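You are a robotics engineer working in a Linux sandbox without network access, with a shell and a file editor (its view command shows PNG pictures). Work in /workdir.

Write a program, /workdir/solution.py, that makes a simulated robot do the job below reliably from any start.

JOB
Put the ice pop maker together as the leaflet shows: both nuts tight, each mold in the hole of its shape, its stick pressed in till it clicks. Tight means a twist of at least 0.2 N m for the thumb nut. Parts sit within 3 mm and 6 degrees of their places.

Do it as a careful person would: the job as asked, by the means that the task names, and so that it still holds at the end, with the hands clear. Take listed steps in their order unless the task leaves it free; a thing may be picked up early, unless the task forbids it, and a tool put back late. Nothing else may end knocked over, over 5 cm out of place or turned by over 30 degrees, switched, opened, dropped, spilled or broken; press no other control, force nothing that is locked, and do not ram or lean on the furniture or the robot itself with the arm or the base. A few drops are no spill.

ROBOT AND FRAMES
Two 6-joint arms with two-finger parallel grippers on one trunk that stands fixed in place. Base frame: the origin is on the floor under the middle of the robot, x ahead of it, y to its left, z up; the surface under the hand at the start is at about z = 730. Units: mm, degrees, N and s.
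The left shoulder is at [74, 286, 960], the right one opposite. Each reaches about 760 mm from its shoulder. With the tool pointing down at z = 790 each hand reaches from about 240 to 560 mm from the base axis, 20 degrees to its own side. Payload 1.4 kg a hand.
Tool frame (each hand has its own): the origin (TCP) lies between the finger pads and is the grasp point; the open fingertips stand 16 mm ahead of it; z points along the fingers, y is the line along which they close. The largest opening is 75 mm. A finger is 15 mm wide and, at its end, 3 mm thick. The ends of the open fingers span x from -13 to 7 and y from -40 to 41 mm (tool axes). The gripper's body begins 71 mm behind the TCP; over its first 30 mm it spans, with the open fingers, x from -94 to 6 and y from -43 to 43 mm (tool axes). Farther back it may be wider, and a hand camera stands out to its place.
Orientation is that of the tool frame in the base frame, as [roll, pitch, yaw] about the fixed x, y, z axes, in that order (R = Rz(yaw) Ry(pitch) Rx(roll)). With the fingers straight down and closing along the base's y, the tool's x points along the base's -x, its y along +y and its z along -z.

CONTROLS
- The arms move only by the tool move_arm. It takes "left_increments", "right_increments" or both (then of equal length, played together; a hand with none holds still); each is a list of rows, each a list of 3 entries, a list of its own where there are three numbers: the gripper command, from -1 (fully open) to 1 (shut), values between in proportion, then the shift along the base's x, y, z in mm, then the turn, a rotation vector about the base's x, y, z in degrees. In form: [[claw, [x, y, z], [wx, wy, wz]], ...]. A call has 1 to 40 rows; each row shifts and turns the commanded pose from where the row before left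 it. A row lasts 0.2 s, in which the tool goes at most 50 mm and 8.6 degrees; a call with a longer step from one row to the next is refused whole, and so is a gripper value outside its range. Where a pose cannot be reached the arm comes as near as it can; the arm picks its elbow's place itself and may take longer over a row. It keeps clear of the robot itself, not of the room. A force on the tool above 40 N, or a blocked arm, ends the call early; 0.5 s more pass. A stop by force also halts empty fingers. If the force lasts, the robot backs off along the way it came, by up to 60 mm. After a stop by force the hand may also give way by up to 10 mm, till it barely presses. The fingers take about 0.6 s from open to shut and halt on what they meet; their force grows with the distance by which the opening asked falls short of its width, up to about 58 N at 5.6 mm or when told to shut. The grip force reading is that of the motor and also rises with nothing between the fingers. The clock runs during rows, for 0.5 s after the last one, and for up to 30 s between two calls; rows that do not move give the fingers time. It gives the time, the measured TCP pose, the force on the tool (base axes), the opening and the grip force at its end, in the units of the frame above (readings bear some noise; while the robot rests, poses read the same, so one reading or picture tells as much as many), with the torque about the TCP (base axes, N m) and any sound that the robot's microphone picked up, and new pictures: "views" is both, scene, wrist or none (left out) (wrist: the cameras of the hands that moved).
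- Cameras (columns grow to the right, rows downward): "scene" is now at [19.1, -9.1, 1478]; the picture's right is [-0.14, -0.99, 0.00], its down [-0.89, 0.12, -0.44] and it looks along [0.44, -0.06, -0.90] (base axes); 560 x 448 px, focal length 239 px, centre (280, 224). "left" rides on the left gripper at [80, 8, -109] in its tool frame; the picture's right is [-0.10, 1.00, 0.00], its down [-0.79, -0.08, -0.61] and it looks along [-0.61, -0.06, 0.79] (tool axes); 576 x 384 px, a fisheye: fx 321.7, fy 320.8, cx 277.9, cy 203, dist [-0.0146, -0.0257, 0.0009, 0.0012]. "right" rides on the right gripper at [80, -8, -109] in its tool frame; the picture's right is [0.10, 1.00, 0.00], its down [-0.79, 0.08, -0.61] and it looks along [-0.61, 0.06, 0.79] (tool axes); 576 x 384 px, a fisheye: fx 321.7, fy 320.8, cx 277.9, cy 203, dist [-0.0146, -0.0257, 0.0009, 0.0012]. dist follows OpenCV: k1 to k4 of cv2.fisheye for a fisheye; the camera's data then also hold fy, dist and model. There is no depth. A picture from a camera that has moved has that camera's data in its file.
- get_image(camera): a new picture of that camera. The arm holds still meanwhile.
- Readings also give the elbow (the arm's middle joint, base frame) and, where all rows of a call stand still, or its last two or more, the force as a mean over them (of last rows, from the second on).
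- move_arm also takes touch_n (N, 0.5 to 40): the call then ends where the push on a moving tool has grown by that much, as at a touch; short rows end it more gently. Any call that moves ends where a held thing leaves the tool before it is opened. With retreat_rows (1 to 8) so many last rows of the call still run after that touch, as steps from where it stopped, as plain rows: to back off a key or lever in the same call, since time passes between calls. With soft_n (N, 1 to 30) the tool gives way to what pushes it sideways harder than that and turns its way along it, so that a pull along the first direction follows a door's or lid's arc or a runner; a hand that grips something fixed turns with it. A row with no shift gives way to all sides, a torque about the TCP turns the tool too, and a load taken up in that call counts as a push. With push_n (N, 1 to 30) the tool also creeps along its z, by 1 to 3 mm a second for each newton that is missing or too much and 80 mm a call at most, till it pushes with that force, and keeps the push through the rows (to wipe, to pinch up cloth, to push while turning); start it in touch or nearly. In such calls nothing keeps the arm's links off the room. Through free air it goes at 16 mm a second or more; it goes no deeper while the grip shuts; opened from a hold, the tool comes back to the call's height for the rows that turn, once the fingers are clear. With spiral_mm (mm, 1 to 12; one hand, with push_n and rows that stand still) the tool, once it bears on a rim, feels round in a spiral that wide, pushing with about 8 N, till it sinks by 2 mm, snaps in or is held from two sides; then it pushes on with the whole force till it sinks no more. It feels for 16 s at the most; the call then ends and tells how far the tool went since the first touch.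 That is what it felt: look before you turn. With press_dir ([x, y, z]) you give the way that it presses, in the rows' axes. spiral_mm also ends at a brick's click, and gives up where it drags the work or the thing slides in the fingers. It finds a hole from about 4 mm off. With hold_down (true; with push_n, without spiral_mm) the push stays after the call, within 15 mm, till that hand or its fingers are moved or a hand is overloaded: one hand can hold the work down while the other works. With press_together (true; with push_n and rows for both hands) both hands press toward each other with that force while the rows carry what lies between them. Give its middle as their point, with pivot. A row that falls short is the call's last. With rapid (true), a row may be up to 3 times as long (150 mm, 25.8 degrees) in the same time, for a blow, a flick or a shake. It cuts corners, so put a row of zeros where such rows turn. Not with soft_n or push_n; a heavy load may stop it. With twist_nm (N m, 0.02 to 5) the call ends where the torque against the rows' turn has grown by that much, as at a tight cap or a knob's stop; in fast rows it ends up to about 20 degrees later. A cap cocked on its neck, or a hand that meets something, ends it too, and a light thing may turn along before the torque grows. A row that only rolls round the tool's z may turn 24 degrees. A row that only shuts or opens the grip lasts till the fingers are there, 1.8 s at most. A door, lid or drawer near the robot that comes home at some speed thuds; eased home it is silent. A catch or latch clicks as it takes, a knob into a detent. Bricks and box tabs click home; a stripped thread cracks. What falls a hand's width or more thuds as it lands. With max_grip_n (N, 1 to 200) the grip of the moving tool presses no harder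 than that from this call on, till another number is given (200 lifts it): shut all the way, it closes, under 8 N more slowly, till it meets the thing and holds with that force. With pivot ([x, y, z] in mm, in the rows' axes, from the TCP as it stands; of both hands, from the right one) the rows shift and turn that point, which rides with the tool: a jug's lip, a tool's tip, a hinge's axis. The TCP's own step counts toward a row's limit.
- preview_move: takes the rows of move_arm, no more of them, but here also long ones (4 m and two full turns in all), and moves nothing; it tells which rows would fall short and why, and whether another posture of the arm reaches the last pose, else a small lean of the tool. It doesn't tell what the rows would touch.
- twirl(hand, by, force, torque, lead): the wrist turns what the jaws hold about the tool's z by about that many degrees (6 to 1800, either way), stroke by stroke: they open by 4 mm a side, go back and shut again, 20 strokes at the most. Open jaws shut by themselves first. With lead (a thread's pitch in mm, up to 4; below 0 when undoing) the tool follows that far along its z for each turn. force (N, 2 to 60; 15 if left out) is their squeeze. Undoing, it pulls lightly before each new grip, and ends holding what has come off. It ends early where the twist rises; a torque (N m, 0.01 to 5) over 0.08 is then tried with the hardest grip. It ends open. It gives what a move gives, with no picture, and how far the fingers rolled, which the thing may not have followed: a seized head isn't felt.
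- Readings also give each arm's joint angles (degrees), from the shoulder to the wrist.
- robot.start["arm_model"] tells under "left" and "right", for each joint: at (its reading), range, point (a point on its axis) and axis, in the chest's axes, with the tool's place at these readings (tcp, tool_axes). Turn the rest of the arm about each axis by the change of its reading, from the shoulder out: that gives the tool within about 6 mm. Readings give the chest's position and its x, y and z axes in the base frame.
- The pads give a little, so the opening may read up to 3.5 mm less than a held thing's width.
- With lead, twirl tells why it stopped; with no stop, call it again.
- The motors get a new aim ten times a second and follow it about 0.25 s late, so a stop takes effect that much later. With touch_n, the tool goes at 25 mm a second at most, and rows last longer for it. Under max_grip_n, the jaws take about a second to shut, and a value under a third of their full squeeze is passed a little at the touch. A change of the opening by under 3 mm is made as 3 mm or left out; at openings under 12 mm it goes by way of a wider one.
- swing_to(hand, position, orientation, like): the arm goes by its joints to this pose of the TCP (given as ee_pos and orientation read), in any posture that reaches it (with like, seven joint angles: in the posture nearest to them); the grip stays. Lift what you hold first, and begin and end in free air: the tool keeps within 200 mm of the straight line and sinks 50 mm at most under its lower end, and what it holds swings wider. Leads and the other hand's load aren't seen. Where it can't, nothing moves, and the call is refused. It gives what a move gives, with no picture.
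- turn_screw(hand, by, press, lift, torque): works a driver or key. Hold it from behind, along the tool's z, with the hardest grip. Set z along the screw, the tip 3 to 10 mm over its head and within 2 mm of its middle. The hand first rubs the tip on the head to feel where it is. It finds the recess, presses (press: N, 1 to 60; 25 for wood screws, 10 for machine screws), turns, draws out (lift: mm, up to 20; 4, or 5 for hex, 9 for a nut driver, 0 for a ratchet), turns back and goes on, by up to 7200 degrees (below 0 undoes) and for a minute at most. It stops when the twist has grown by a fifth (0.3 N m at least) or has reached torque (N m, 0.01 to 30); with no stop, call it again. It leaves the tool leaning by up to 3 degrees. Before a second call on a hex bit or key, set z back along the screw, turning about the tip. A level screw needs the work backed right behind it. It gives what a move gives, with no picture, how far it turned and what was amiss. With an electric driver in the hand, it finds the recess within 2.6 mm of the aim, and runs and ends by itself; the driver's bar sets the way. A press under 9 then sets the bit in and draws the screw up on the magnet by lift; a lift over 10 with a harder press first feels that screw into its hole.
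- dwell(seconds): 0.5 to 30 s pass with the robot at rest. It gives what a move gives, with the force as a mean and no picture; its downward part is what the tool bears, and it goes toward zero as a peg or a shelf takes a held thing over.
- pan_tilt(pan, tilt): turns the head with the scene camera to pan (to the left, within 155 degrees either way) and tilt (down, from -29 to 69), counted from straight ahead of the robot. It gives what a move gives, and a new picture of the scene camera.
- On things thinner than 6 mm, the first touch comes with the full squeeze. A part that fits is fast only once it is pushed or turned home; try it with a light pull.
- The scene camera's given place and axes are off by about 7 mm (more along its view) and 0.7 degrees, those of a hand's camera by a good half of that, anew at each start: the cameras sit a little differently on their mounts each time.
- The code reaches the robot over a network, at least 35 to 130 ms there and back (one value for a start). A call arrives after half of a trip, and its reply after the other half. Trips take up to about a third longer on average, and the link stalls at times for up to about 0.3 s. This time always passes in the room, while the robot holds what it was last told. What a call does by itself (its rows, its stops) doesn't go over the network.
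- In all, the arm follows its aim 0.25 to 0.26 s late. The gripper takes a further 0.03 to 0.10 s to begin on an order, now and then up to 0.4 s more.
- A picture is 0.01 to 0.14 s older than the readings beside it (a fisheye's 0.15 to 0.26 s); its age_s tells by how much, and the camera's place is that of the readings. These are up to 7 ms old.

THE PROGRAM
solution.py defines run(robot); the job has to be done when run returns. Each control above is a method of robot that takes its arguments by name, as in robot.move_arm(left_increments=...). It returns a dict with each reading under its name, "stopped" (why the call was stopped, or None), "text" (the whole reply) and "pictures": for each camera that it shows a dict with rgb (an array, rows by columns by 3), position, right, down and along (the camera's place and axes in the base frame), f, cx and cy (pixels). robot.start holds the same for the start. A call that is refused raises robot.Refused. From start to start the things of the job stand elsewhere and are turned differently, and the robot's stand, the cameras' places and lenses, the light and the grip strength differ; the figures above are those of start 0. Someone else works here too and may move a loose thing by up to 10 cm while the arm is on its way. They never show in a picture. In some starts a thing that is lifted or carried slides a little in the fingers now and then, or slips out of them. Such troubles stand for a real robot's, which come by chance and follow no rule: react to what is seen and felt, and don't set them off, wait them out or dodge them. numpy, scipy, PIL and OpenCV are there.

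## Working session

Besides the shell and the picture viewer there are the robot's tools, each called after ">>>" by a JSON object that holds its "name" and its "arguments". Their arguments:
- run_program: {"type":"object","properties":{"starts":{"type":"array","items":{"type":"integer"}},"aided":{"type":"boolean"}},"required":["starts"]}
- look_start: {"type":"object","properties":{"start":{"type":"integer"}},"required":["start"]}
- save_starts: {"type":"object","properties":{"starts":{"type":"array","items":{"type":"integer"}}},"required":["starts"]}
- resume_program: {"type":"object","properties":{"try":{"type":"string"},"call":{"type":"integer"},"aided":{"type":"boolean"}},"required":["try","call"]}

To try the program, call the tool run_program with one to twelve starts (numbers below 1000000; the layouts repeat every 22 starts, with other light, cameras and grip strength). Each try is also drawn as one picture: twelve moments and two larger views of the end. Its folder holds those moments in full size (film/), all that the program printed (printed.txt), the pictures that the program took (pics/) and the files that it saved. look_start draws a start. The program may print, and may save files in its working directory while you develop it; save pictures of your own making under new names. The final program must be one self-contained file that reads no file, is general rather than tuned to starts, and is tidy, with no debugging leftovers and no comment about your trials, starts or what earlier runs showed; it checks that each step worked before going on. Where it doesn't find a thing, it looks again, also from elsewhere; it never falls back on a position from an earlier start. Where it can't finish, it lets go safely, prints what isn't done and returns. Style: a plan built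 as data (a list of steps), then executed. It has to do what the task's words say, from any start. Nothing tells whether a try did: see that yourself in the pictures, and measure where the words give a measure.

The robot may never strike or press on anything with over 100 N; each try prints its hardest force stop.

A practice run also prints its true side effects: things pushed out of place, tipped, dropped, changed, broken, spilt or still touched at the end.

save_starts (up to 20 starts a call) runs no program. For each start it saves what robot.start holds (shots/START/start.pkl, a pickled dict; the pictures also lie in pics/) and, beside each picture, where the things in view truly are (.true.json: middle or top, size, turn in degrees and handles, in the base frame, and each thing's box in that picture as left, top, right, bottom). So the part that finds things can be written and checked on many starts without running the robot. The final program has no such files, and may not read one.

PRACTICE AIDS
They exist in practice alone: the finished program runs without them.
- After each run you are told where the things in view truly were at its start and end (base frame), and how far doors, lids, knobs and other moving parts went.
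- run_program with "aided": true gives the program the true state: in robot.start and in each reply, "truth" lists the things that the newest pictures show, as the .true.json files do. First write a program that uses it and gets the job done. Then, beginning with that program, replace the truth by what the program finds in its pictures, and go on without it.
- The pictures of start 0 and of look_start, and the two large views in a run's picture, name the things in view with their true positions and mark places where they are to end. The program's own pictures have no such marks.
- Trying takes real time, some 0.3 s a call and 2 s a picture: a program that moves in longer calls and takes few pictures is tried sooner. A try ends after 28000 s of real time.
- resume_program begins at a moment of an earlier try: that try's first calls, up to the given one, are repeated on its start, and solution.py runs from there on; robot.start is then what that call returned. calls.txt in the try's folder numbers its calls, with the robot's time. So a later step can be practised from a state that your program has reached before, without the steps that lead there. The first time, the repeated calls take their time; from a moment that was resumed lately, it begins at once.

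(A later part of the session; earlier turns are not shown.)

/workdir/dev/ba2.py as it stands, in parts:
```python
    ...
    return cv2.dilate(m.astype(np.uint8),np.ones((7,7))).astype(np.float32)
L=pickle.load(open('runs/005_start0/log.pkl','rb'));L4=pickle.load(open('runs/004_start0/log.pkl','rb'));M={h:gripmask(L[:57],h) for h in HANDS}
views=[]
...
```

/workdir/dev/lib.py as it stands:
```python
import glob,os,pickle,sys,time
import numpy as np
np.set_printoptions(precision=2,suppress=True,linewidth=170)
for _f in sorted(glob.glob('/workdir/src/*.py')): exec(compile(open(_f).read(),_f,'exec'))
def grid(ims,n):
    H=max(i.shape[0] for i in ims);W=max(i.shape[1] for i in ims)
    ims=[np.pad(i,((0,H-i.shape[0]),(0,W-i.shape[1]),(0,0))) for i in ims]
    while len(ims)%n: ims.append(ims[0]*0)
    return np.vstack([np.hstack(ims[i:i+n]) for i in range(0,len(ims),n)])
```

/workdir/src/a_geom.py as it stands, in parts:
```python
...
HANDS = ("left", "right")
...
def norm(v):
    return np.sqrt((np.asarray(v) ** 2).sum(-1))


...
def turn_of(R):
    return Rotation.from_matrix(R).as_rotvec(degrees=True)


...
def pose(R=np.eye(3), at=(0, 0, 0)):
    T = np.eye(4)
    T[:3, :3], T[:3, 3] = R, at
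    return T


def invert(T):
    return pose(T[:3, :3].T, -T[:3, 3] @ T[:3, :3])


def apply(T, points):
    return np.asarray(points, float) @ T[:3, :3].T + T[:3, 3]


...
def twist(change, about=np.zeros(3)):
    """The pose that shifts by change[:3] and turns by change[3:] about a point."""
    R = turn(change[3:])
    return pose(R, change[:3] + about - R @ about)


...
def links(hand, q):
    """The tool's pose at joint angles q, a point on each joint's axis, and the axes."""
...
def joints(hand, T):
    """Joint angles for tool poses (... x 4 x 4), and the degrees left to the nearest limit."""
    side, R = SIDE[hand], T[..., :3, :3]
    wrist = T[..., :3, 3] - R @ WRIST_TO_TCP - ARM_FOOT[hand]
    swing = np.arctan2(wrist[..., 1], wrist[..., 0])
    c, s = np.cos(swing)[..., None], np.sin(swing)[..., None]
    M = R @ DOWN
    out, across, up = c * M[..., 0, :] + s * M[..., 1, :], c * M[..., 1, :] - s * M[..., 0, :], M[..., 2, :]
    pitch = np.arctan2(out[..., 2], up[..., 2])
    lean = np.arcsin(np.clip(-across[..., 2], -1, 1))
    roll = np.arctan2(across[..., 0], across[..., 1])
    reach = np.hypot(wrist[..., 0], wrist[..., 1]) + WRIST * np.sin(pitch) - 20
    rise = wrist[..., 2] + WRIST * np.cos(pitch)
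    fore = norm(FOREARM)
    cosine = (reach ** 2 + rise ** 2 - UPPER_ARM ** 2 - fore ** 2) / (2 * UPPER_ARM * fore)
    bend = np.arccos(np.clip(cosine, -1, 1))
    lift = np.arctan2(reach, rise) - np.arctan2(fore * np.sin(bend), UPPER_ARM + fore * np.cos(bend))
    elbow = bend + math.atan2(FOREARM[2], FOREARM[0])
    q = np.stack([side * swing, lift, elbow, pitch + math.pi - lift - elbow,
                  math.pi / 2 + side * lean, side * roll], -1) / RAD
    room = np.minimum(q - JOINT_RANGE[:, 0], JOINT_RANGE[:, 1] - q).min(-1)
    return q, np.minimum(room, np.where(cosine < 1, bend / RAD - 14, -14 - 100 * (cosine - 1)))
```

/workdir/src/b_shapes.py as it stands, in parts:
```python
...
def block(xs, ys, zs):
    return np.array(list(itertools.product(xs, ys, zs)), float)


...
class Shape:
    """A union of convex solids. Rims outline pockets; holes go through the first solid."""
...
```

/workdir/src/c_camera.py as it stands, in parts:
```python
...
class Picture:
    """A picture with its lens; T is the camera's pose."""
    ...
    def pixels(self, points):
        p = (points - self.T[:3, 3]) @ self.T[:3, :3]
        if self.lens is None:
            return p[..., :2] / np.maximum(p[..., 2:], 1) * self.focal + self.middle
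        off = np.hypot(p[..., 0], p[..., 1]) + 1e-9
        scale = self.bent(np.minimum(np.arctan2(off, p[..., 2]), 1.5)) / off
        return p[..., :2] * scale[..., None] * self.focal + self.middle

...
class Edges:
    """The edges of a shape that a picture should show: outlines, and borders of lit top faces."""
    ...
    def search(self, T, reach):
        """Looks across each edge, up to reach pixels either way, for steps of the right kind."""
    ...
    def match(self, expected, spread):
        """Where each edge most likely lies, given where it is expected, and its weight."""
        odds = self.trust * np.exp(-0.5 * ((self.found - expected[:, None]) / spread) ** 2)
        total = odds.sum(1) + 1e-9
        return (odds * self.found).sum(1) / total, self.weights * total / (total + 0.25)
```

```bash
cd /workdir
cat > dev/t11.py <<'E'
from ba2 import *
from scipy.optimize import least_squares
def grav(h,q):
    T,P,A=links(h,q)
    cs=[((P[1]+P[2])/2,1.4,2),((P[2]+P[3])/2,1.0,3),((P[3]+P[4])/2,.45,4),(P[4],.4,5),(apply(T,[-40,0,-90]),.7,6)]
    return np.array([sum(m*9.81*np.cross(c-P[j],-Z)@A[j] for c,m,n in cs if j<n) for j in range(6)])/1000
for h in HANDS:
  for tagsel in ('5','45'):
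    V=[c for c in views if c.name==h and c.tag[0] in tagsel];mount=V[0].mount
    for c in V: c.g=grav(h,c.q);c.s=np.sign(c.q-c.qprev)*(abs(c.q-c.qprev)>.5)
    print(h,len(V))
    for name,n,f in (('base',0,lambda x,c:0),('flex',6,lambda x,c:x*c.g),('play',6,lambda x,c:x*c.s),('gsign',6,lambda x,c:x*np.tanh(c.g/.1)),('scale',6,lambda x,c:x*(c.q-[0,30,90,0,90,0])/57),('flex+play',12,lambda x,c:x[:6]*c.g+x[6:]*c.s),('all',18,lambda x,c:x[:6]*c.g+x[6:12]*c.s+x[12:]*np.tanh(c.g/.1))):
        def res(x,pr=1):
            out=[]
            for c in V:
                T=twist(x[6:12],ARM_FOOT[h])@links(h,c.q+x[12:18]+f(x[18:],c))[0]@mount@twist(x[:6]);out.append(np.r_[apply(T,np.array([0,0,250.]))-apply(c.T,np.array([0,0,250.])),turn_of(T[:3,:3]@c.T[:3,:3].T)*3])
            return np.concatenate(out+[x[:6]/[10,10,10,2,2,2],x[6:]/30]*pr)
        x=least_squares(res,np.zeros(18+n),loss='soft_l1',f_scale=.7).x;r=res(x,0).reshape(-1,6);print(name,'rms',np.sqrt((r**2).mean(0)),'med',np.median(abs(r),0),'\n     ',x[:6],x[6:12],x[12:18],'\n     ',x[18:])
E
python3 dev/t11.py
```

```text
left 24
base rms [ 45.98  32.22  26.46  57.28  40.4  261.25] med [ 25.45  13.24  21.46  28.76  30.04 253.71] 
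      [   0.42  146.75 -245.04  -14.83   -4.33   -6.85] [  94.19   -1.3  -243.36  -12.56  -37.38   -6.23] [  4.46  39.77  13.38 -23.05 -11.21 113.13] 
      []
flex rms [ 23.67  18.71   7.81  45.53  58.9  251.06] med [ 14.5   11.15   2.72  14.3   13.46 235.14] 
      [ -1.34 -21.62  10.28  -8.43  -1.46  -0.97] [29.97  2.26 62.74  3.04  1.78 -1.03] [  1.06   6.19  34.76 -12.19  -2.78 108.4 ] 
      [ -0.    -0.38  -5.97  10.06 205.66  12.58]
play rms [ 46.32  27.01  28.44  71.35  31.53 238.73] med [ 35.99   9.84  13.32  36.51  20.99 189.92] 
      [  -0.98  202.43 -346.97  -10.8    -0.85   -0.68] [  73.95  -41.38 -444.37   -3.56  -13.67   -0.27] [ 0.2   5.02  3.8  10.55 -4.23 72.46] 
      [-0.3  -0.97 -2.63 -5.99  0.09 50.9 ]
gsign rms [ 26.8   40.84  16.49  54.91  39.85 254.28] med [ 18.74  17.55   4.01  22.13  12.97 251.53] 
      [ -0.39   8.33 -37.35  -8.04  -2.34  -1.66] [ 57.   -18.33  12.24   5.42   5.82  -1.3 ] [  1.33  -4.5    8.05 -15.95  -2.06 105.71] 
      [  0.    -4.5    8.06   0.33  33.94 -33.81]
scale rms [ 15.03  15.21   3.82  50.64  59.12 229.35] med [  9.1    9.82   2.01  10.56  25.71 193.88] 
      [  7.29 -61.6   46.81  -1.28   0.42  -0.44] [ 14.32   7.46 104.1   -0.35  -1.95   1.16] [-1.15  2.25  5.92 -1.53 -1.64 93.68] 
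      [   6.48   -1.47   -1.38   -4.9  -106.16   25.22]
flex+play rms [ 26.    15.82   8.6   41.32  64.78 297.98] med [ 16.17   3.99   3.56  19.58  23.46 252.31] 
      [ 45.09 -74.29  20.32  -3.58   3.81   0.02] [ 1.45  7.98 71.13  6.51  4.18  0.61] [-0.64  5.48 44.81  0.34 -4.99  4.61] 
      [  0.    -0.28 -11.32  20.72 217.12  -8.15  -0.99   0.42   1.69  -1.22   1.09 -17.23]
all rms [ 22.39  34.2    8.06  44.41  37.65 242.04] med [  6.66  16.15   2.62  10.55  18.59 130.9 ] 
      [  3.46 -43.66  33.06  -6.69   1.45   0.38] [-28.71   3.11 -14.24   0.61   1.22   0.92] [-0.96  0.63 -2.09  8.65 -2.97 49.14] 
      [    0.      -0.08    -2.18    11.55   205.33    -1.89    -0.51     0.53     0.75     0.54    -0.76   -59.31     0.       0.63    -2.13     2.5      2.74 -1226.57]
left 35
base rms [ 50.92  41.6   32.49  67.45  26.68 287.17] med [ 28.45  23.65  14.38  35.46  13.27 204.21] 
      [  20.7   146.95 -285.54   -4.93   -0.57   -6.2 ] [ 113.03  -50.74 -504.25   -1.56   -9.41   -0.6 ] [  0.53   4.76 -39.64  48.11   0.62 -90.74] 
      []
flex rms [ 20.99  20.19   7.05  43.17  62.51 274.4 ] med [ 10.36   9.16   2.31  11.54   9.04 187.56] 
      [ 19.06 -56.76 -18.1    3.58  -0.67  -3.09] [11.6   7.52 77.02  0.41 -3.27 -1.76] [  1.77  10.97   5.97 -11.52  -0.06 -80.58] 
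      [   0.     -0.4    -0.79    0.06  183.69 4884.32]
play rms [ 47.75  53.75  27.83  65.88  27.66 222.95] med [ 39.58  25.09   9.93  20.92   9.28 207.  ] 
      [   2.96  100.17 -198.72   -6.25   -0.15   -0.43] [ 107.29  -32.58 -391.34   -0.16   -7.53   -1.1 ] [  1.05  -0.03 -30.84  43.15  -3.73 -75.7 ] 
      [  2.36   0.25  -1.21  -3.34  -7.52 -75.52]
gsign rms [ 26.67  41.71  13.56  38.59  49.79 275.7 ] med [  7.1    6.89   4.33  12.09  13.14 184.92] 
      [ 17.78 -26.73 -43.98   4.69  -0.89  -4.11] [30.9   6.71 22.04  0.64 -0.75 -2.33] [  2.31   0.47   1.83  -9.44   0.99 -79.74] 
      [ -0.     0.52   1.85  -1.37  26.16 689.26]
scale rms [0.42 0.79 0.37 0.29 0.32 0.31] med [0.3  0.62 0.16 0.14 0.21 0.24] 
      [-0.46  1.31 -3.13 -0.74  0.34  0.44] [ 1.75  4.12 -3.08  0.03 -1.19  0.41] [ -0.41   0.73   0.39   0.59  -2.61 -84.28] 
      [  -0.25    0.11   -0.17   -0.42 -113.51 -113.95]
flex+play rms [ 22.42  28.5   11.78  32.89  34.45 209.71] med [  6.33  15.01   4.23  17.54  13.09 171.35] 
      [  9.09 -56.67   6.32  -4.94  -1.09  -4.36] [-11.41 -33.99   5.12   3.39   4.08   2.28] [ -2.26   4.5    1.54  10.64  -1.05 -93.27] 
      [   0.     -0.42   -3.34    6.46  226.98 4057.04    0.25    0.6     0.94   -0.02   -2.46  -74.02]
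all rms [ 22.81  28.78  10.31  32.79  32.81 209.93] med [  6.99  16.07   3.38  17.04  12.73 164.96] 
      [  8.79 -47.74  -3.39  -3.73  -0.97  -2.86] [  7.5  -20.85  -0.47   2.17   3.96   1.21] [ -1.23  -0.9    3.91   7.59  -0.56 -92.15] 
      [  0.    -0.07  -3.3    4.15 262.6    2.05   0.52   0.53   0.74   0.18  -3.47 -72.04  -0.    -0.95   3.9    0.56 -10.5  466.83]
right 27
base rms [ 55.74  72.82  30.44  83.89  27.85 306.65] med [ 55.03  47.02  16.97  64.93  13.22 294.19] 
      [   1.63   36.83 -144.46   -5.71   10.04    1.08] [  74.51  -26.68 -186.39    4.08  -11.44    2.1 ] [  2.07   9.32 -11.36  15.23   7.33  37.24] 
      []
flex rms [ 20.22  35.53  11.7   59.18  60.69 219.19] med [  4.33  28.82   7.28  23.91  24.87 141.23] 
      [  8.75 -63.42  47.98  -1.53  -1.25  -2.56] [ 28.51 -46.01 135.61   2.97  -0.62   2.46] [  2.45  -4.55  -4.84 -16.35   1.49  81.41] 
      [    0.       0.44     4.48     2.07   235.   13320.37]
play rms [ 27.18  98.61  17.48 107.72  34.04 207.91] med [ 16.34  70.54   8.33  54.3   15.09 144.49] 
      [  9.51  39.23 -67.99   6.61  -0.6   -1.32] [  20.88    0.85 -147.32   -1.24   -1.83    0.75] [  0.7   -1.67 -15.63  15.53   2.43  91.89] 
      [ -7.6   -0.45  -0.46   1.87 -17.75 -80.47]
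gsign rms [ 17.91  59.58  21.8   45.99  45.73 226.84] med [  3.07  33.59  14.91  35.19  23.47 149.85] 
      [  5.65 -50.58  -8.8   -9.06  -2.02  -8.66] [ 39.48 -16.36  20.04   2.34   1.46  -0.46] [-0.52  0.53  0.05  4.32 -3.29 88.4 ] 
      [   0.      0.53    0.05    0.9    37.47 1405.95]
scale rms [0.54 0.72 0.28 0.24 0.38 0.37] med [0.31 0.5  0.24 0.11 0.25 0.34] 
      [-0.34 -0.51 -2.78 -1.1   0.81  0.79] [18.88  3.19 -5.97 -0.42 -0.72  0.32] [ 0.32  0.08  0.44  5.18  2.15 86.8 ] 
      [  -0.1     0.17   -0.3    -0.78 -113.48 -114.01]
flex+play rms [ 19.91  34.43   9.6   69.6   38.11 216.06] med [  4.9   12.25   6.28  26.49  11.94 154.42] 
      [  6.64 -61.87  45.55  -2.9   -1.66  -2.87] [ 13.85 -22.36 110.59   0.34   0.21   2.59] [ 2.61 -0.78  5.71 -9.21  1.15 82.65] 
      [   0.      0.08    0.91    4.01  230.82 2456.9    -2.22    0.15   -0.28   -0.99   -2.68  -76.59]
all rms [ 18.52  35.33   7.58  70.28  44.9  205.45] med [  2.83  13.38   5.11  25.46  12.58 110.22] 
      [  8.24 -38.32  26.83   0.23  -0.58  -1.2 ] [15.44 -4.89 90.47  0.4   1.9   2.21] [  2.22  -1.51  -1.12 -10.44   3.27  89.01] 
      [ -0.     0.14   2.62  -1.59 269.83   2.12  -2.78   0.09   0.05  -0.73  -2.93 -68.47  -0.    -1.49  -1.14   1.64  -5.55 328.78]
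right 35
base rms [ 53.58  73.59  27.96  85.56  38.38 269.35] med [ 42.8   34.57  18.16  35.16   8.6  209.5 ] 
      [  24.01   81.3  -175.71    7.58    0.25   -0.87] [  57.67  -25.64 -190.67    1.89   -5.25    1.19] [ 1.19  4.04 -8.26  3.99  1.49 79.4 ] 
      []
flex rms [ 19.58  17.99   8.1   73.44  69.7  247.63] med [  9.91   4.97   4.14  35.11  27.   179.37] 
      [ 12.23 -43.33   0.63  12.25  -0.09  -0.81] [18.98 -9.49 71.65  0.   -1.43  0.39] [  0.43  -8.3   -4.15 -13.83  -1.58  80.95] 
      [  -0.      0.44    3.05   -0.19  197.18 1788.98]
play rms [ 31.98  91.49  18.75  85.34  34.07 218.86] med [ 15.52  45.73   9.81  49.6   13.86 151.73] 
      [ 18.71  18.81 -94.52   5.36   1.48  -0.17] [  44.33  -20.01 -106.41   -0.16   -4.47    1.77] [ 1.73  1.62 -7.31  7.18  3.75 78.56] 
      [ -4.96   0.26   0.02   0.63 -12.71 -47.43]
gsign rms [ 20.04  57.98  22.76  46.28  43.21 207.18] med [  7.89  26.96  13.93  28.47  13.93 120.61] 
      [  6.73 -38.22 -16.08  -8.54  -1.75  -7.16] [ 60.79 -11.2   -9.98   2.61   0.25   0.45] [ 0.43 -0.66  0.12 10.16 -0.84 82.19] 
      [  -0.     -0.66    0.12   -0.04   36.81 1520.73]
scale rms [0.52 0.73 0.28 0.25 0.39 0.36] med [0.3  0.5  0.21 0.17 0.27 0.27] 
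      [-0.34 -0.65 -2.65 -1.09  0.81  0.79] [19.03  3.28 -5.12 -0.41 -0.69  0.3 ] [ 0.31  0.04  0.61  5.07  2.14 86.77] 
      [  -0.08    0.15   -0.35   -0.84 -113.52 -114.02]
flex+play rms [ 14.64  32.74   9.59  60.36  49.81 197.68] med [  5.28  14.31   2.74  22.2   13.08 164.22] 
      [ 11.57 -39.97  17.51   2.11  -1.27  -5.27] [ 16.75 -12.77  37.57   0.55   1.47   1.15] [ 1.15 -9.59  4.29 -1.95  0.76 90.54] 
      [   0.      0.55   -0.14    6.15  236.79 3057.93   -0.51    0.4     0.46    0.19   -2.78  -56.04]
all rms [ 13.92  32.8    9.93  61.42  51.67 196.56] med [  4.16   8.49   1.96  21.52  11.62 162.52] 
      [ 10.22 -36.15   9.3    2.65  -1.3   -4.26] [18.42 -9.49 29.21  0.32  1.31  1.36] [ 1.33 -4.44  1.51 -1.84  1.17 91.6 ] 
      [  0.     0.52  -0.01   4.82 209.51   1.96  -0.58   0.37   0.5    0.14  -2.48 -55.52  -0.    -4.46   1.59   0.22   5.94 315.91]
```

```bash
cd /workdir; sed -i 's|math.pi / 2 + side \* lean, side \* roll\], -1) / RAD|math.pi / 2 - side * lean, -side * roll], -1) / RAD|' src/a_geom.py
python3 - <<'E'
import sys;sys.path.insert(0,'dev')
from lib import *
r=np.random.default_rng(0)
for h in HANDS:
    for i in range(3):
        q=r.uniform([-60,-10,40,-60,30,-100],[60,60,130,60,150,100]);print(abs(joints(h,links(h,q)[0])[0]-q).max())
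o=pickle.load(open('runs/005_start0/log.pkl','rb'))[20][2]
for h in HANDS: print(joints(h,pose(Rotation.from_euler('xyz',o[h+'_orientation'],degrees=True).as_matrix(),o[h+'_ee_pos']))[0],o[h+'_joint angles'])
E
sed -i "s/for tagsel in ('5','45')/for tagsel in ('45',)/" dev/t11.py; python3 dev/t11.py
```

```text
359.99999999999994
5.684341886080802e-14
1.4210854715202004e-14
5.684341886080802e-14
2.842170943040401e-14
9.947598300641403e-14
[ 34.27  57.36  39.08  81.37  85.34 -35.84] [34.3, 57.4, 0.0, 38.9, 81.5, 85.3, -35.9]
[-41.06  22.18  73.63  84.35  90.24 -11.26] [-41.1, 22.2, 0.0, 73.6, 84.4, 90.2, -11.2]
left 35
base rms [0.55 0.89 0.4  0.5  0.49 0.4 ] med [0.44 0.77 0.28 0.34 0.32 0.38] 
      [-1.13  1.81 -5.14 -0.21 -0.15 -0.02] [ 1.79  4.05 -1.41  0.04 -1.22  0.45] [-0.45  1.02  0.55 -0.23 -2.62  4.14] 
      []
flex rms [0.47 0.76 0.39 0.29 0.28 0.36] med [0.35 0.55 0.13 0.15 0.17 0.33] 
      [-1.24  0.64 -3.4  -0.2  -0.15 -0.01] [ 2.39  3.72 -0.93 -0.06 -1.28  0.47] [-0.47  0.3   0.52 -0.12 -2.57  4.12] 
      [-0.    0.05  0.04  0.45  1.2   9.25]
play rms [0.35 0.39 0.36 0.43 0.44 0.21] med [0.2  0.27 0.21 0.24 0.32 0.07] 
      [-1.16  2.11 -5.01 -0.22 -0.16 -0.02] [ 1.    4.32 -2.4   0.03 -1.23  0.44] [-0.45  1.09  0.28 -0.03 -2.6   4.15] 
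      [-0.15 -0.04 -0.07 -0.07 -0.07 -0.02]
gsign rms [0.51 0.81 0.38 0.36 0.29 0.36] med [0.32 0.61 0.23 0.21 0.17 0.32] 
      [-1.18  0.12 -3.26 -0.23 -0.16 -0.02] [ 1.46  4.07  1.49 -0.05 -1.37  0.47] [-0.46  0.56  0.33 -0.42 -2.58  4.13] 
      [-0.    0.62  0.33  0.17  0.23  1.32]
scale rms [0.42 0.79 0.37 0.29 0.32 0.31] med [0.3  0.62 0.16 0.14 0.22 0.24] 
      [-1.2   1.65 -4.4  -0.21 -0.15 -0.01] [ 1.75  4.12 -3.07  0.03 -1.19  0.42] [-0.4   0.73  0.39  0.59 -2.61  4.14] 
      [-0.25  0.11 -0.17 -0.42 -0.49 -0.05]
flex+play rms [0.33 0.35 0.29 0.28 0.24 0.17] med [0.27 0.15 0.13 0.14 0.12 0.07] 
      [-1.2   0.98 -3.46 -0.2  -0.16 -0.02] [ 1.38  4.04 -1.05 -0.06 -1.27  0.47] [-0.46  0.56  0.17 -0.08 -2.56  4.11] 
      [-0.    0.04  0.06  0.34  1.07  3.06 -0.13 -0.06 -0.06 -0.04 -0.05 -0.03]
all rms [0.27 0.32 0.27 0.26 0.21 0.17] med [0.17 0.15 0.11 0.13 0.15 0.08] 
      [-1.2   0.88 -3.41 -0.2  -0.16 -0.02] [ 1.32  3.93 -0.52 -0.07 -1.25  0.47] [-0.47  0.29  0.16 -0.19 -2.54  4.09] 
      [ 0.    0.03  0.05  0.17  0.15 -0.   -0.13 -0.05 -0.05 -0.01 -0.04 -0.03 -0.    0.32  0.16  0.11  0.19  0.4 ]
right 35
base rms [0.71 0.83 0.55 0.58 0.77 0.41] med [0.48 0.65 0.24 0.36 0.49 0.24] 
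      [-1.25  1.81 -7.24  0.04  0.1   0.22] [19.14  2.97 -4.78 -0.45 -0.78  0.31] [ 0.32  0.44  0.83  3.72  2.11 -1.56] 
      []
flex rms [0.48 0.69 0.22 0.23 0.33 0.39] med [0.33 0.48 0.16 0.11 0.24 0.27] 
      [-1.19 -0.57 -4.65  0.01  0.08  0.19] [19.58  3.17 -2.82 -0.38 -0.69  0.32] [ 0.31 -0.46  0.97  3.84  2.16 -1.57] 
      [ 0.    0.06 -0.02  0.68  1.24  3.63]
play rms [0.59 0.52 0.48 0.51 0.68 0.26] med [0.44 0.28 0.36 0.31 0.46 0.15] 
      [-1.3   1.93 -7.37  0.03  0.12  0.24] [18.11  3.12 -6.01 -0.45 -0.71  0.34] [ 0.34  0.48  0.45  3.96  2.12 -1.57] 
      [-0.16 -0.   -0.04 -0.06 -0.04 -0.02]
gsign rms [0.54 0.8  0.45 0.38 0.33 0.4 ] med [0.42 0.58 0.25 0.23 0.21 0.27] 
      [-1.25 -0.1  -5.4   0.    0.1   0.22] [18.79  3.32 -2.4  -0.42 -0.83  0.31] [ 0.31  0.24  0.38  3.67  2.17 -1.57] 
      [0.   0.24 0.38 0.27 0.19 0.39]
scale rms [0.52 0.73 0.28 0.25 0.39 0.36] med [0.3  0.5  0.22 0.17 0.27 0.27] 
      [-1.26 -0.02 -5.14 -0.01  0.09  0.21] [19.03  3.28 -5.12 -0.41 -0.69  0.3 ] [ 0.31  0.04  0.61  5.07  2.14 -1.58] 
      [-0.08  0.15 -0.35 -0.84 -0.48  0.02]
flex+play rms [0.46 0.36 0.19 0.23 0.29 0.22] med [0.36 0.18 0.14 0.11 0.23 0.16] 
      [-1.24 -0.24 -5.    0.    0.09  0.21] [18.55  3.32 -3.54 -0.4  -0.66  0.33] [ 0.33 -0.22  0.7   3.93  2.14 -1.58] 
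      [-0.    0.05 -0.03  0.64  1.13  1.7  -0.13 -0.04 -0.02 -0.01 -0.02 -0.02]
all rms [0.31 0.33 0.2  0.2  0.21 0.22] med [0.25 0.21 0.14 0.11 0.15 0.14] 
      [-1.28 -0.26 -5.02  0.    0.1   0.22] [18.52  3.44 -3.3  -0.39 -0.64  0.33] [ 0.33 -0.09  0.29  3.9   2.17 -1.59] 
      [-0.    0.05 -0.    0.33  0.41  0.04 -0.13 -0.03 -0.01 -0.01 -0.02 -0.02  0.   -0.09  0.29  0.16  0.14  0.24]
```

```bash
cd /workdir; sed -i 's|q = np.stack(\[side \* swing, lift, elbow, pitch + math.pi - lift - elbow,|q = np.stack([side * swing, lift, elbow, (pitch - lift - elbow) % (2 * math.pi) - math.pi,|' src/a_geom.py
python3 - <<'E'
import sys;sys.path.insert(0,'dev')
from lib import *
r=np.random.default_rng(0)
print(max(abs(joints(h,links(h,q)[0])[0]-q).max() for h in HANDS for q in r.uniform([-60,-10,40,-60,30,-100],[60,60,130,60,150,100],(200,6))))
L=pickle.load(open('runs/006_start0/log.pkl','rb'))
ims=[]
for i in (3,5,7,8):
    o=L[i][2];print(o['left_gripper_width'],list(o['pictures']))
    im=o['pictures']['left']['rgb'][::-1,::-1,::-1][0:210,100:500]
    im=(255*(im/255.)**.6).astype(np.uint8)
    ims.append(cv2.resize(im,None,fx=2,fy=2,interpolation=cv2.INTER_CUBIC))
cv2.imwrite('v/a.png',grid(ims,2))
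E
```

```text
2.7711166694643907e-13
75.0 ['left']
35.1 ['left']
0.0 ['left']
75.0 ['left']
```

View /workdir/v/a.png

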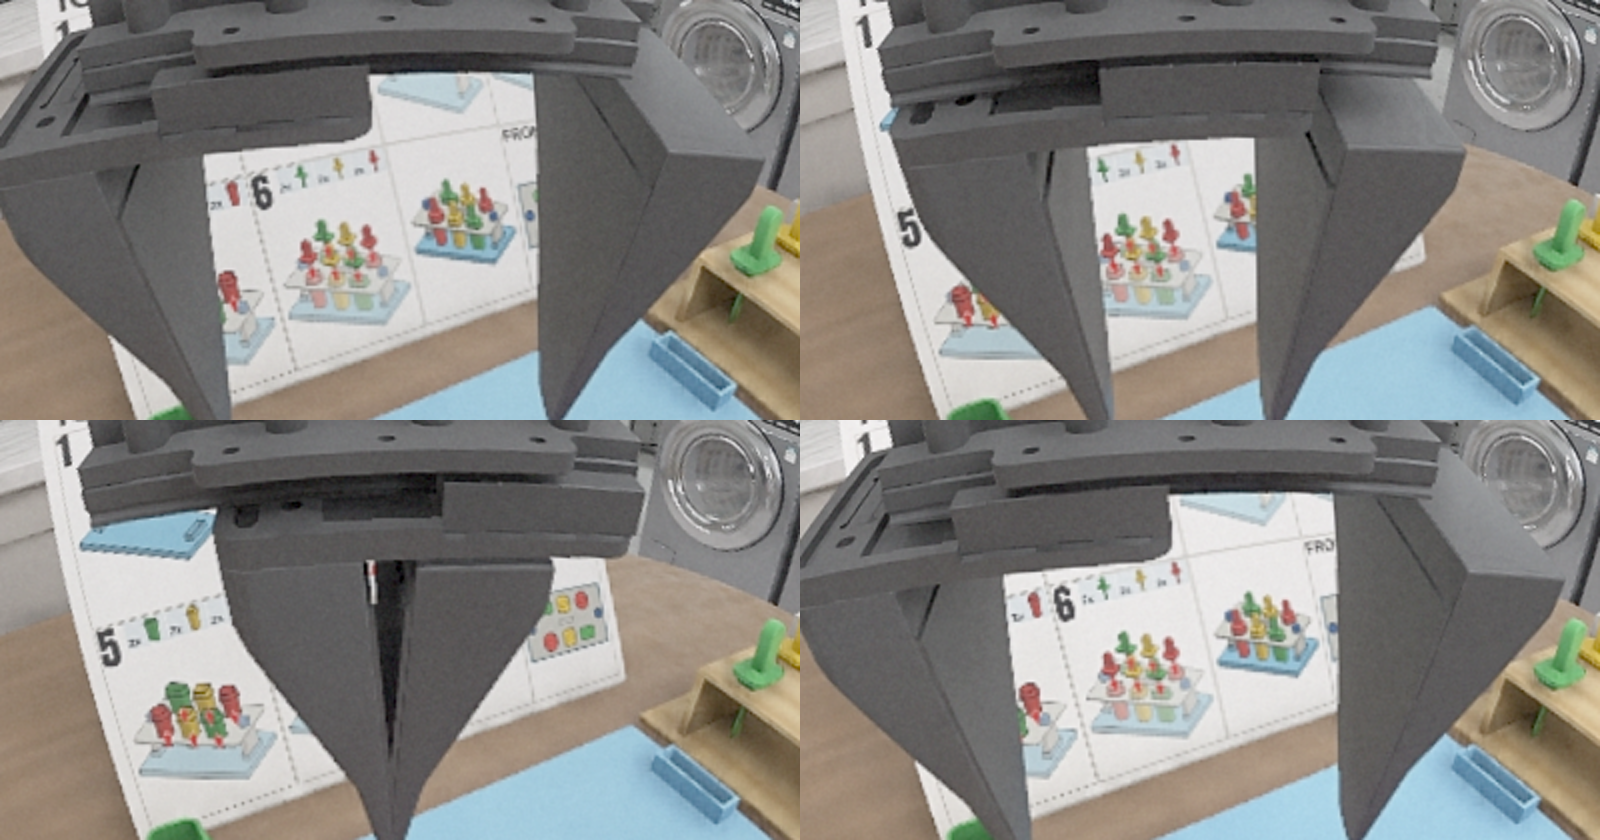

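```bash
cd /workdir; cat > dev/fing.py <<'E'
from lib import *
from scipy.spatial import cKDTree
F=dict(tz=16,tx0=-5,tx1=3,tt=2.6,az=12.5,ax0=-9.5,ax1=5,at=3.2,kz=-1,kx0=-21,kx1=5.5,kt=7,ki=0.01,rz=-33,rx0=-55,rx1=7,rt=19,ri=1.5)
def finger(d,s):
    sec=lambda p,i: block((d[p+'x0'],d[p+'x1']),(s*i,s*d[p+'t']),(d[p+'z'],))
    return Shape('dark',[np.vstack([sec('t',0),sec('a',0)]),np.vstack([sec('a',0),sec('k',d['ki'])]),np.vstack([sec('k',d['ki']),sec('r',d['ri'])])],step=1.5)
M0={'left':[-1.2,.88,-3.41,-.2,-.16,-.02],'right':[-1.28,-.26,-5.02,0,.1,.22]}
views=[]
def Tread(o,h): return pose(Rotation.from_euler('xyz',o[h+'_orientation'],degrees=True).as_matrix(),o[h+'_ee_pos'])
for run,sel in (('005_start0',lambda i:i<57 and i%2==0 or i>=90),('006_start0',lambda i:True),('004_start0',lambda i:i>0)):
    L=pickle.load(open(f'runs/{run}/log.pkl','rb'))
    for i,(n,k,o) in enumerate(L):
        for h in HANDS:
            if h in o.get('pictures',{}) and sel(i) and 'time' in o:
                c=Picture(h,o['pictures'][h]);c.w=o[h+'_gripper_width'];c.m=invert(Tread(o,h))@c.told;c.tag=(run,i);views.append(c)
print([(c.name[0],c.w) for c in views if c.w<74],len(views))
for h in HANDS:
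    ms=[c.m for c in views if c.name==h];m=pose(Rotation.from_matrix([m[:3,:3] for m in ms]).mean().as_matrix(),np.mean([m[:3,3] for m in ms],0));print(h,np.round(m[:3,3],2),np.round(turn_of(m[:3,:3]),3).tolist())
    for c in views:
        if c.name==h: c.m=m
x={h:np.array(M0[h]) for h in HANDS};d=dict(F);keys=[k for k in d if k not in ('rz','ki','az')]
for K in (5,4,3,2,2,1.5,1.5):
    S={s:finger(d,s) for s in (1,-1)};dS={}
    for s in S:
        dS[s]=[]
        for k in keys:
            s2=finger(dict(d,**{k:d[k]+.01}),s);f=lambda s: np.c_[s.points,(s.faces_a+s.faces_b)*2]
            ii=cKDTree(f(s2)).query(f(S[s]))[1];dp=(s2.points[ii]-S[s].points)/.01;dp-=S[s].tangents*(dp*S[s].tangents).sum(1)[:,None];dp[norm(dp)>3]=0;dS[s].append(dp)
    N=len(keys)+12;B=[]
    for c in views:
        c.T=c.m@twist(x[c.name]);objs={s:(S[s],pose(at=(0,s*c.w/2,0))) for s in S}
        for s in S:
            e=Edges(c,*objs[s],[objs[-s]]);keep=(S[s].points[e.index,2]>-25)&e.by_colour
            e.index,e.by_colour,e.across,e.weights=e.index[keep],e.by_colour[keep],e.across[keep],e.weights[keep]*(.1 if c.w>74 else 1)
            e.search(objs[s][1],K);J=np.zeros((len(e.index),N));G=e.slopes
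            for j,dp in enumerate(dS[s]): J[:,j]=(G*dp[e.index]).sum(1)
            P=apply(objs[s][1],S[s].points[e.index]);o=len(keys)+6*HANDS.index(c.name);R=c.T[:3,:3]
            J[:,o:o+6]=-np.c_[G@R,np.cross(P-c.T[:3,3],G)@R*RAD];B.append((J,e))
    J=np.vstack([b[0] for b in B]);dx=np.zeros(N);pr=np.r_[[.3]*len(keys),[4,4,2,400,400,400]*2];off=np.r_[[d[k]-F[k] for k in keys],x['left']-M0['left'],x['right']-M0['right']]
    for sg in np.array([.6,.5,.4,.3,.3])*K:
        tw=[e.match(Jb@dx,sg) for Jb,e in B];t=np.concatenate([a for a,b in tw]);w=np.concatenate([b for a,b in tw])
        dx=np.linalg.solve(J.T@(J*w[:,None])+np.diag(pr),J.T@(w*t)-pr*off)
    for j,k in enumerate(keys): d[k]+=dx[j]
    for j,h in enumerate(HANDS): x[h]=x[h]+dx[len(keys)+6*j:][:6]
    print(K,np.sqrt((w*(t-J@dx)**2).sum()/w.sum()).round(3),(w.sum()/sum(e.weights.sum() for _,e in B)).round(2),x)
print({k:round(float(v),1) for k,v in d.items()})
ims=[]
for c in [c for c in views if c.w<74][:3]+[views[3]]:
    im=cv2.resize((255*(c.rgb[...,::-1]/255)**.6).astype(np.uint8),None,fx=3,fy=3,interpolation=cv2.INTER_CUBIC);objs={s:(S[s],pose(at=(0,s*c.w/2,0))) for s in S}
    for s in S:
        e=Edges(c,*objs[s],[objs[-s]])
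        for u in (c.pixels(apply(objs[s][1],S[s].points[e.index[e.by_colour]]))+.5)*3-.5: cv2.circle(im,tuple((u*16).astype(int).tolist()),20,(255,0,255),-1,cv2.LINE_AA,4)
    ims.append(im[::-1,::-1][280:720,450:1350])
cv2.imwrite('v/a.png',grid(ims,2))
E
python3 dev/fing.py
```

```text
[('l', 60.1), ('l', 44.9), ('l', 30.0), ('l', 14.9), ('l', 0.0), ('l', 55.0), ('l', 35.1), ('l', 14.9), ('l', 0.0), ('r', 10.3), ('r', 55.0), ('r', 35.1), ('r', 14.9), ('r', 0.0)] 73
left [  80.48    8.47 -109.09] [-28.489, -31.382, 91.8]
right [  80.     -8.8  -109.24] [-30.61, -27.751, 81.113]
5 0.597 0.8 {'left': array([-1.45,  0.72, -1.92, -0.17, -0.17, -0.16]), 'right': array([-1.6 , -0.59, -3.79, -0.03,  0.05,  0.2 ])}
4 0.525 0.88 {'left': array([-1.59,  0.69, -2.09, -0.2 , -0.13, -0.21]), 'right': array([-1.68, -0.29, -4.05, -0.01,  0.09,  0.21])}
3 0.5 0.88 {'left': array([-1.56,  0.67, -2.12, -0.21, -0.14, -0.19]), 'right': array([-1.64, -0.24, -4.11,  0.  ,  0.07,  0.2 ])}
2 0.416 0.84 {'left': array([-1.46,  0.71, -2.25, -0.21, -0.17, -0.19]), 'right': array([-1.73, -0.24, -4.23, -0.  ,  0.1 ,  0.2 ])}
2 0.397 0.84 {'left': array([-1.48,  0.74, -2.34, -0.21, -0.17, -0.2 ]), 'right': array([-1.74, -0.22, -4.27, -0.  ,  0.1 ,  0.2 ])}
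1.5 0.357 0.82 {'left': array([-1.52,  0.72, -2.42, -0.21, -0.16, -0.21]), 'right': array([-1.77, -0.24, -4.36, -0.  ,  0.1 ,  0.2 ])}
1.5 0.355 0.82 {'left': array([-1.53,  0.64, -2.34, -0.21, -0.15, -0.21]), 'right': array([-1.78, -0.31, -4.28, -0.  ,  0.11,  0.2 ])}
{'tz': 15.3, 'tx0': -4.5, 'tx1': 5.8, 'tt': 2.6, 'az': 12.5, 'ax0': -8.5, 'ax1': 5.9, 'at': 3.3, 'kz': -7.6, 'kx0': -23.0, 'kx1': 5.1, 'kt': 7.2, 'ki': 0.0, 'rz': -33.0, 'rx0': -53.2, 'rx1': 7.0, 'rt': 14.8, 'ri': 3.1}
```

View /workdir/v/a.png

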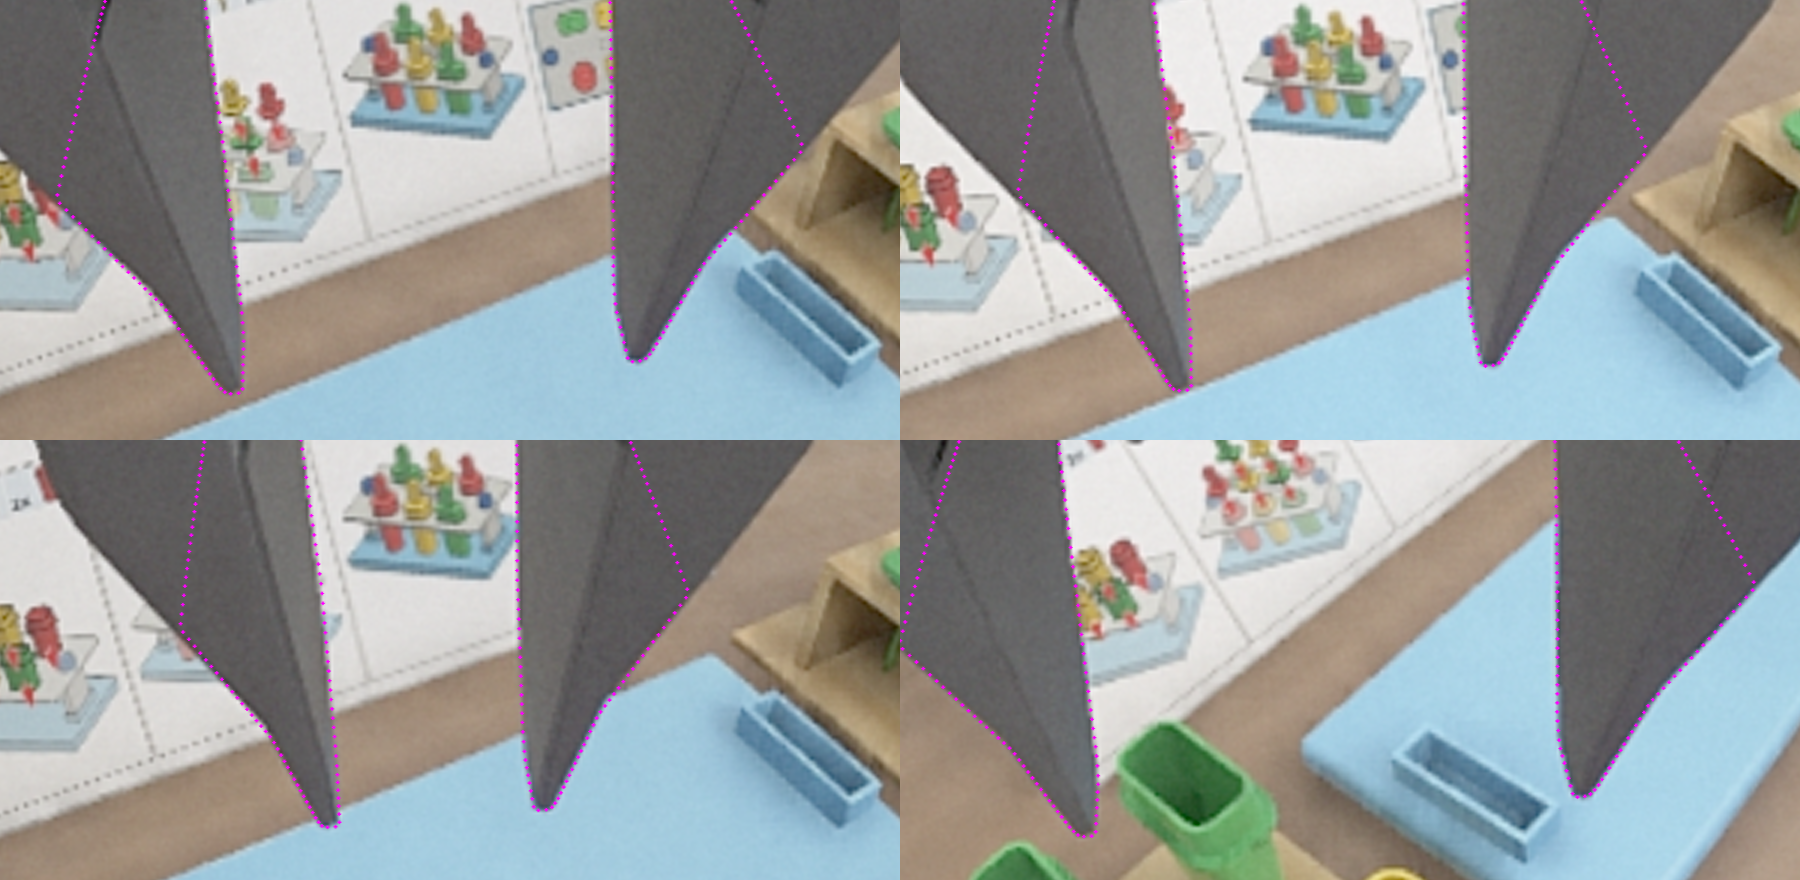

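```bash
cd /workdir
python3 - <<'E'
import sys;sys.path.insert(0,'dev')
from lib import *
ims=[]
for s in (3,17,16,8):
    o=pickle.load(open(f'shots/{s}/start.pkl','rb'))
    print(s,o['left_ee_pos'],o['right_ee_pos'],o['head pan, tilt'],o['chest position'])
    ims.append(cv2.resize(o['pictures']['scene']['rgb'][...,::-1],None,fx=1.5,fy=1.5,interpolation=cv2.INTER_CUBIC))
cv2.imwrite('v/a.png',grid(ims,2))
E
```

```text
3 [356.0, 485.2, 953.2] [294.0, -561.4, 953.2] [-6.3, 52.7] [0.1, -0.0, 960.0]
17 [310.3, 114.9, 956.4] [350.6, -180.9, 956.9] [0.0, 67.9] [0.0, -0.2, 960.0]
16 [304.9, 386.5, 955.6] [296.2, -260.2, 957.0] [-13.9, 51.3] [-0.1, 0.0, 960.2]
8 [247.8, 481.5, 1000.2] [306.0, -130.9, 995.9] [8.0, 65.2] [0.1, -0.0, 959.9]
```

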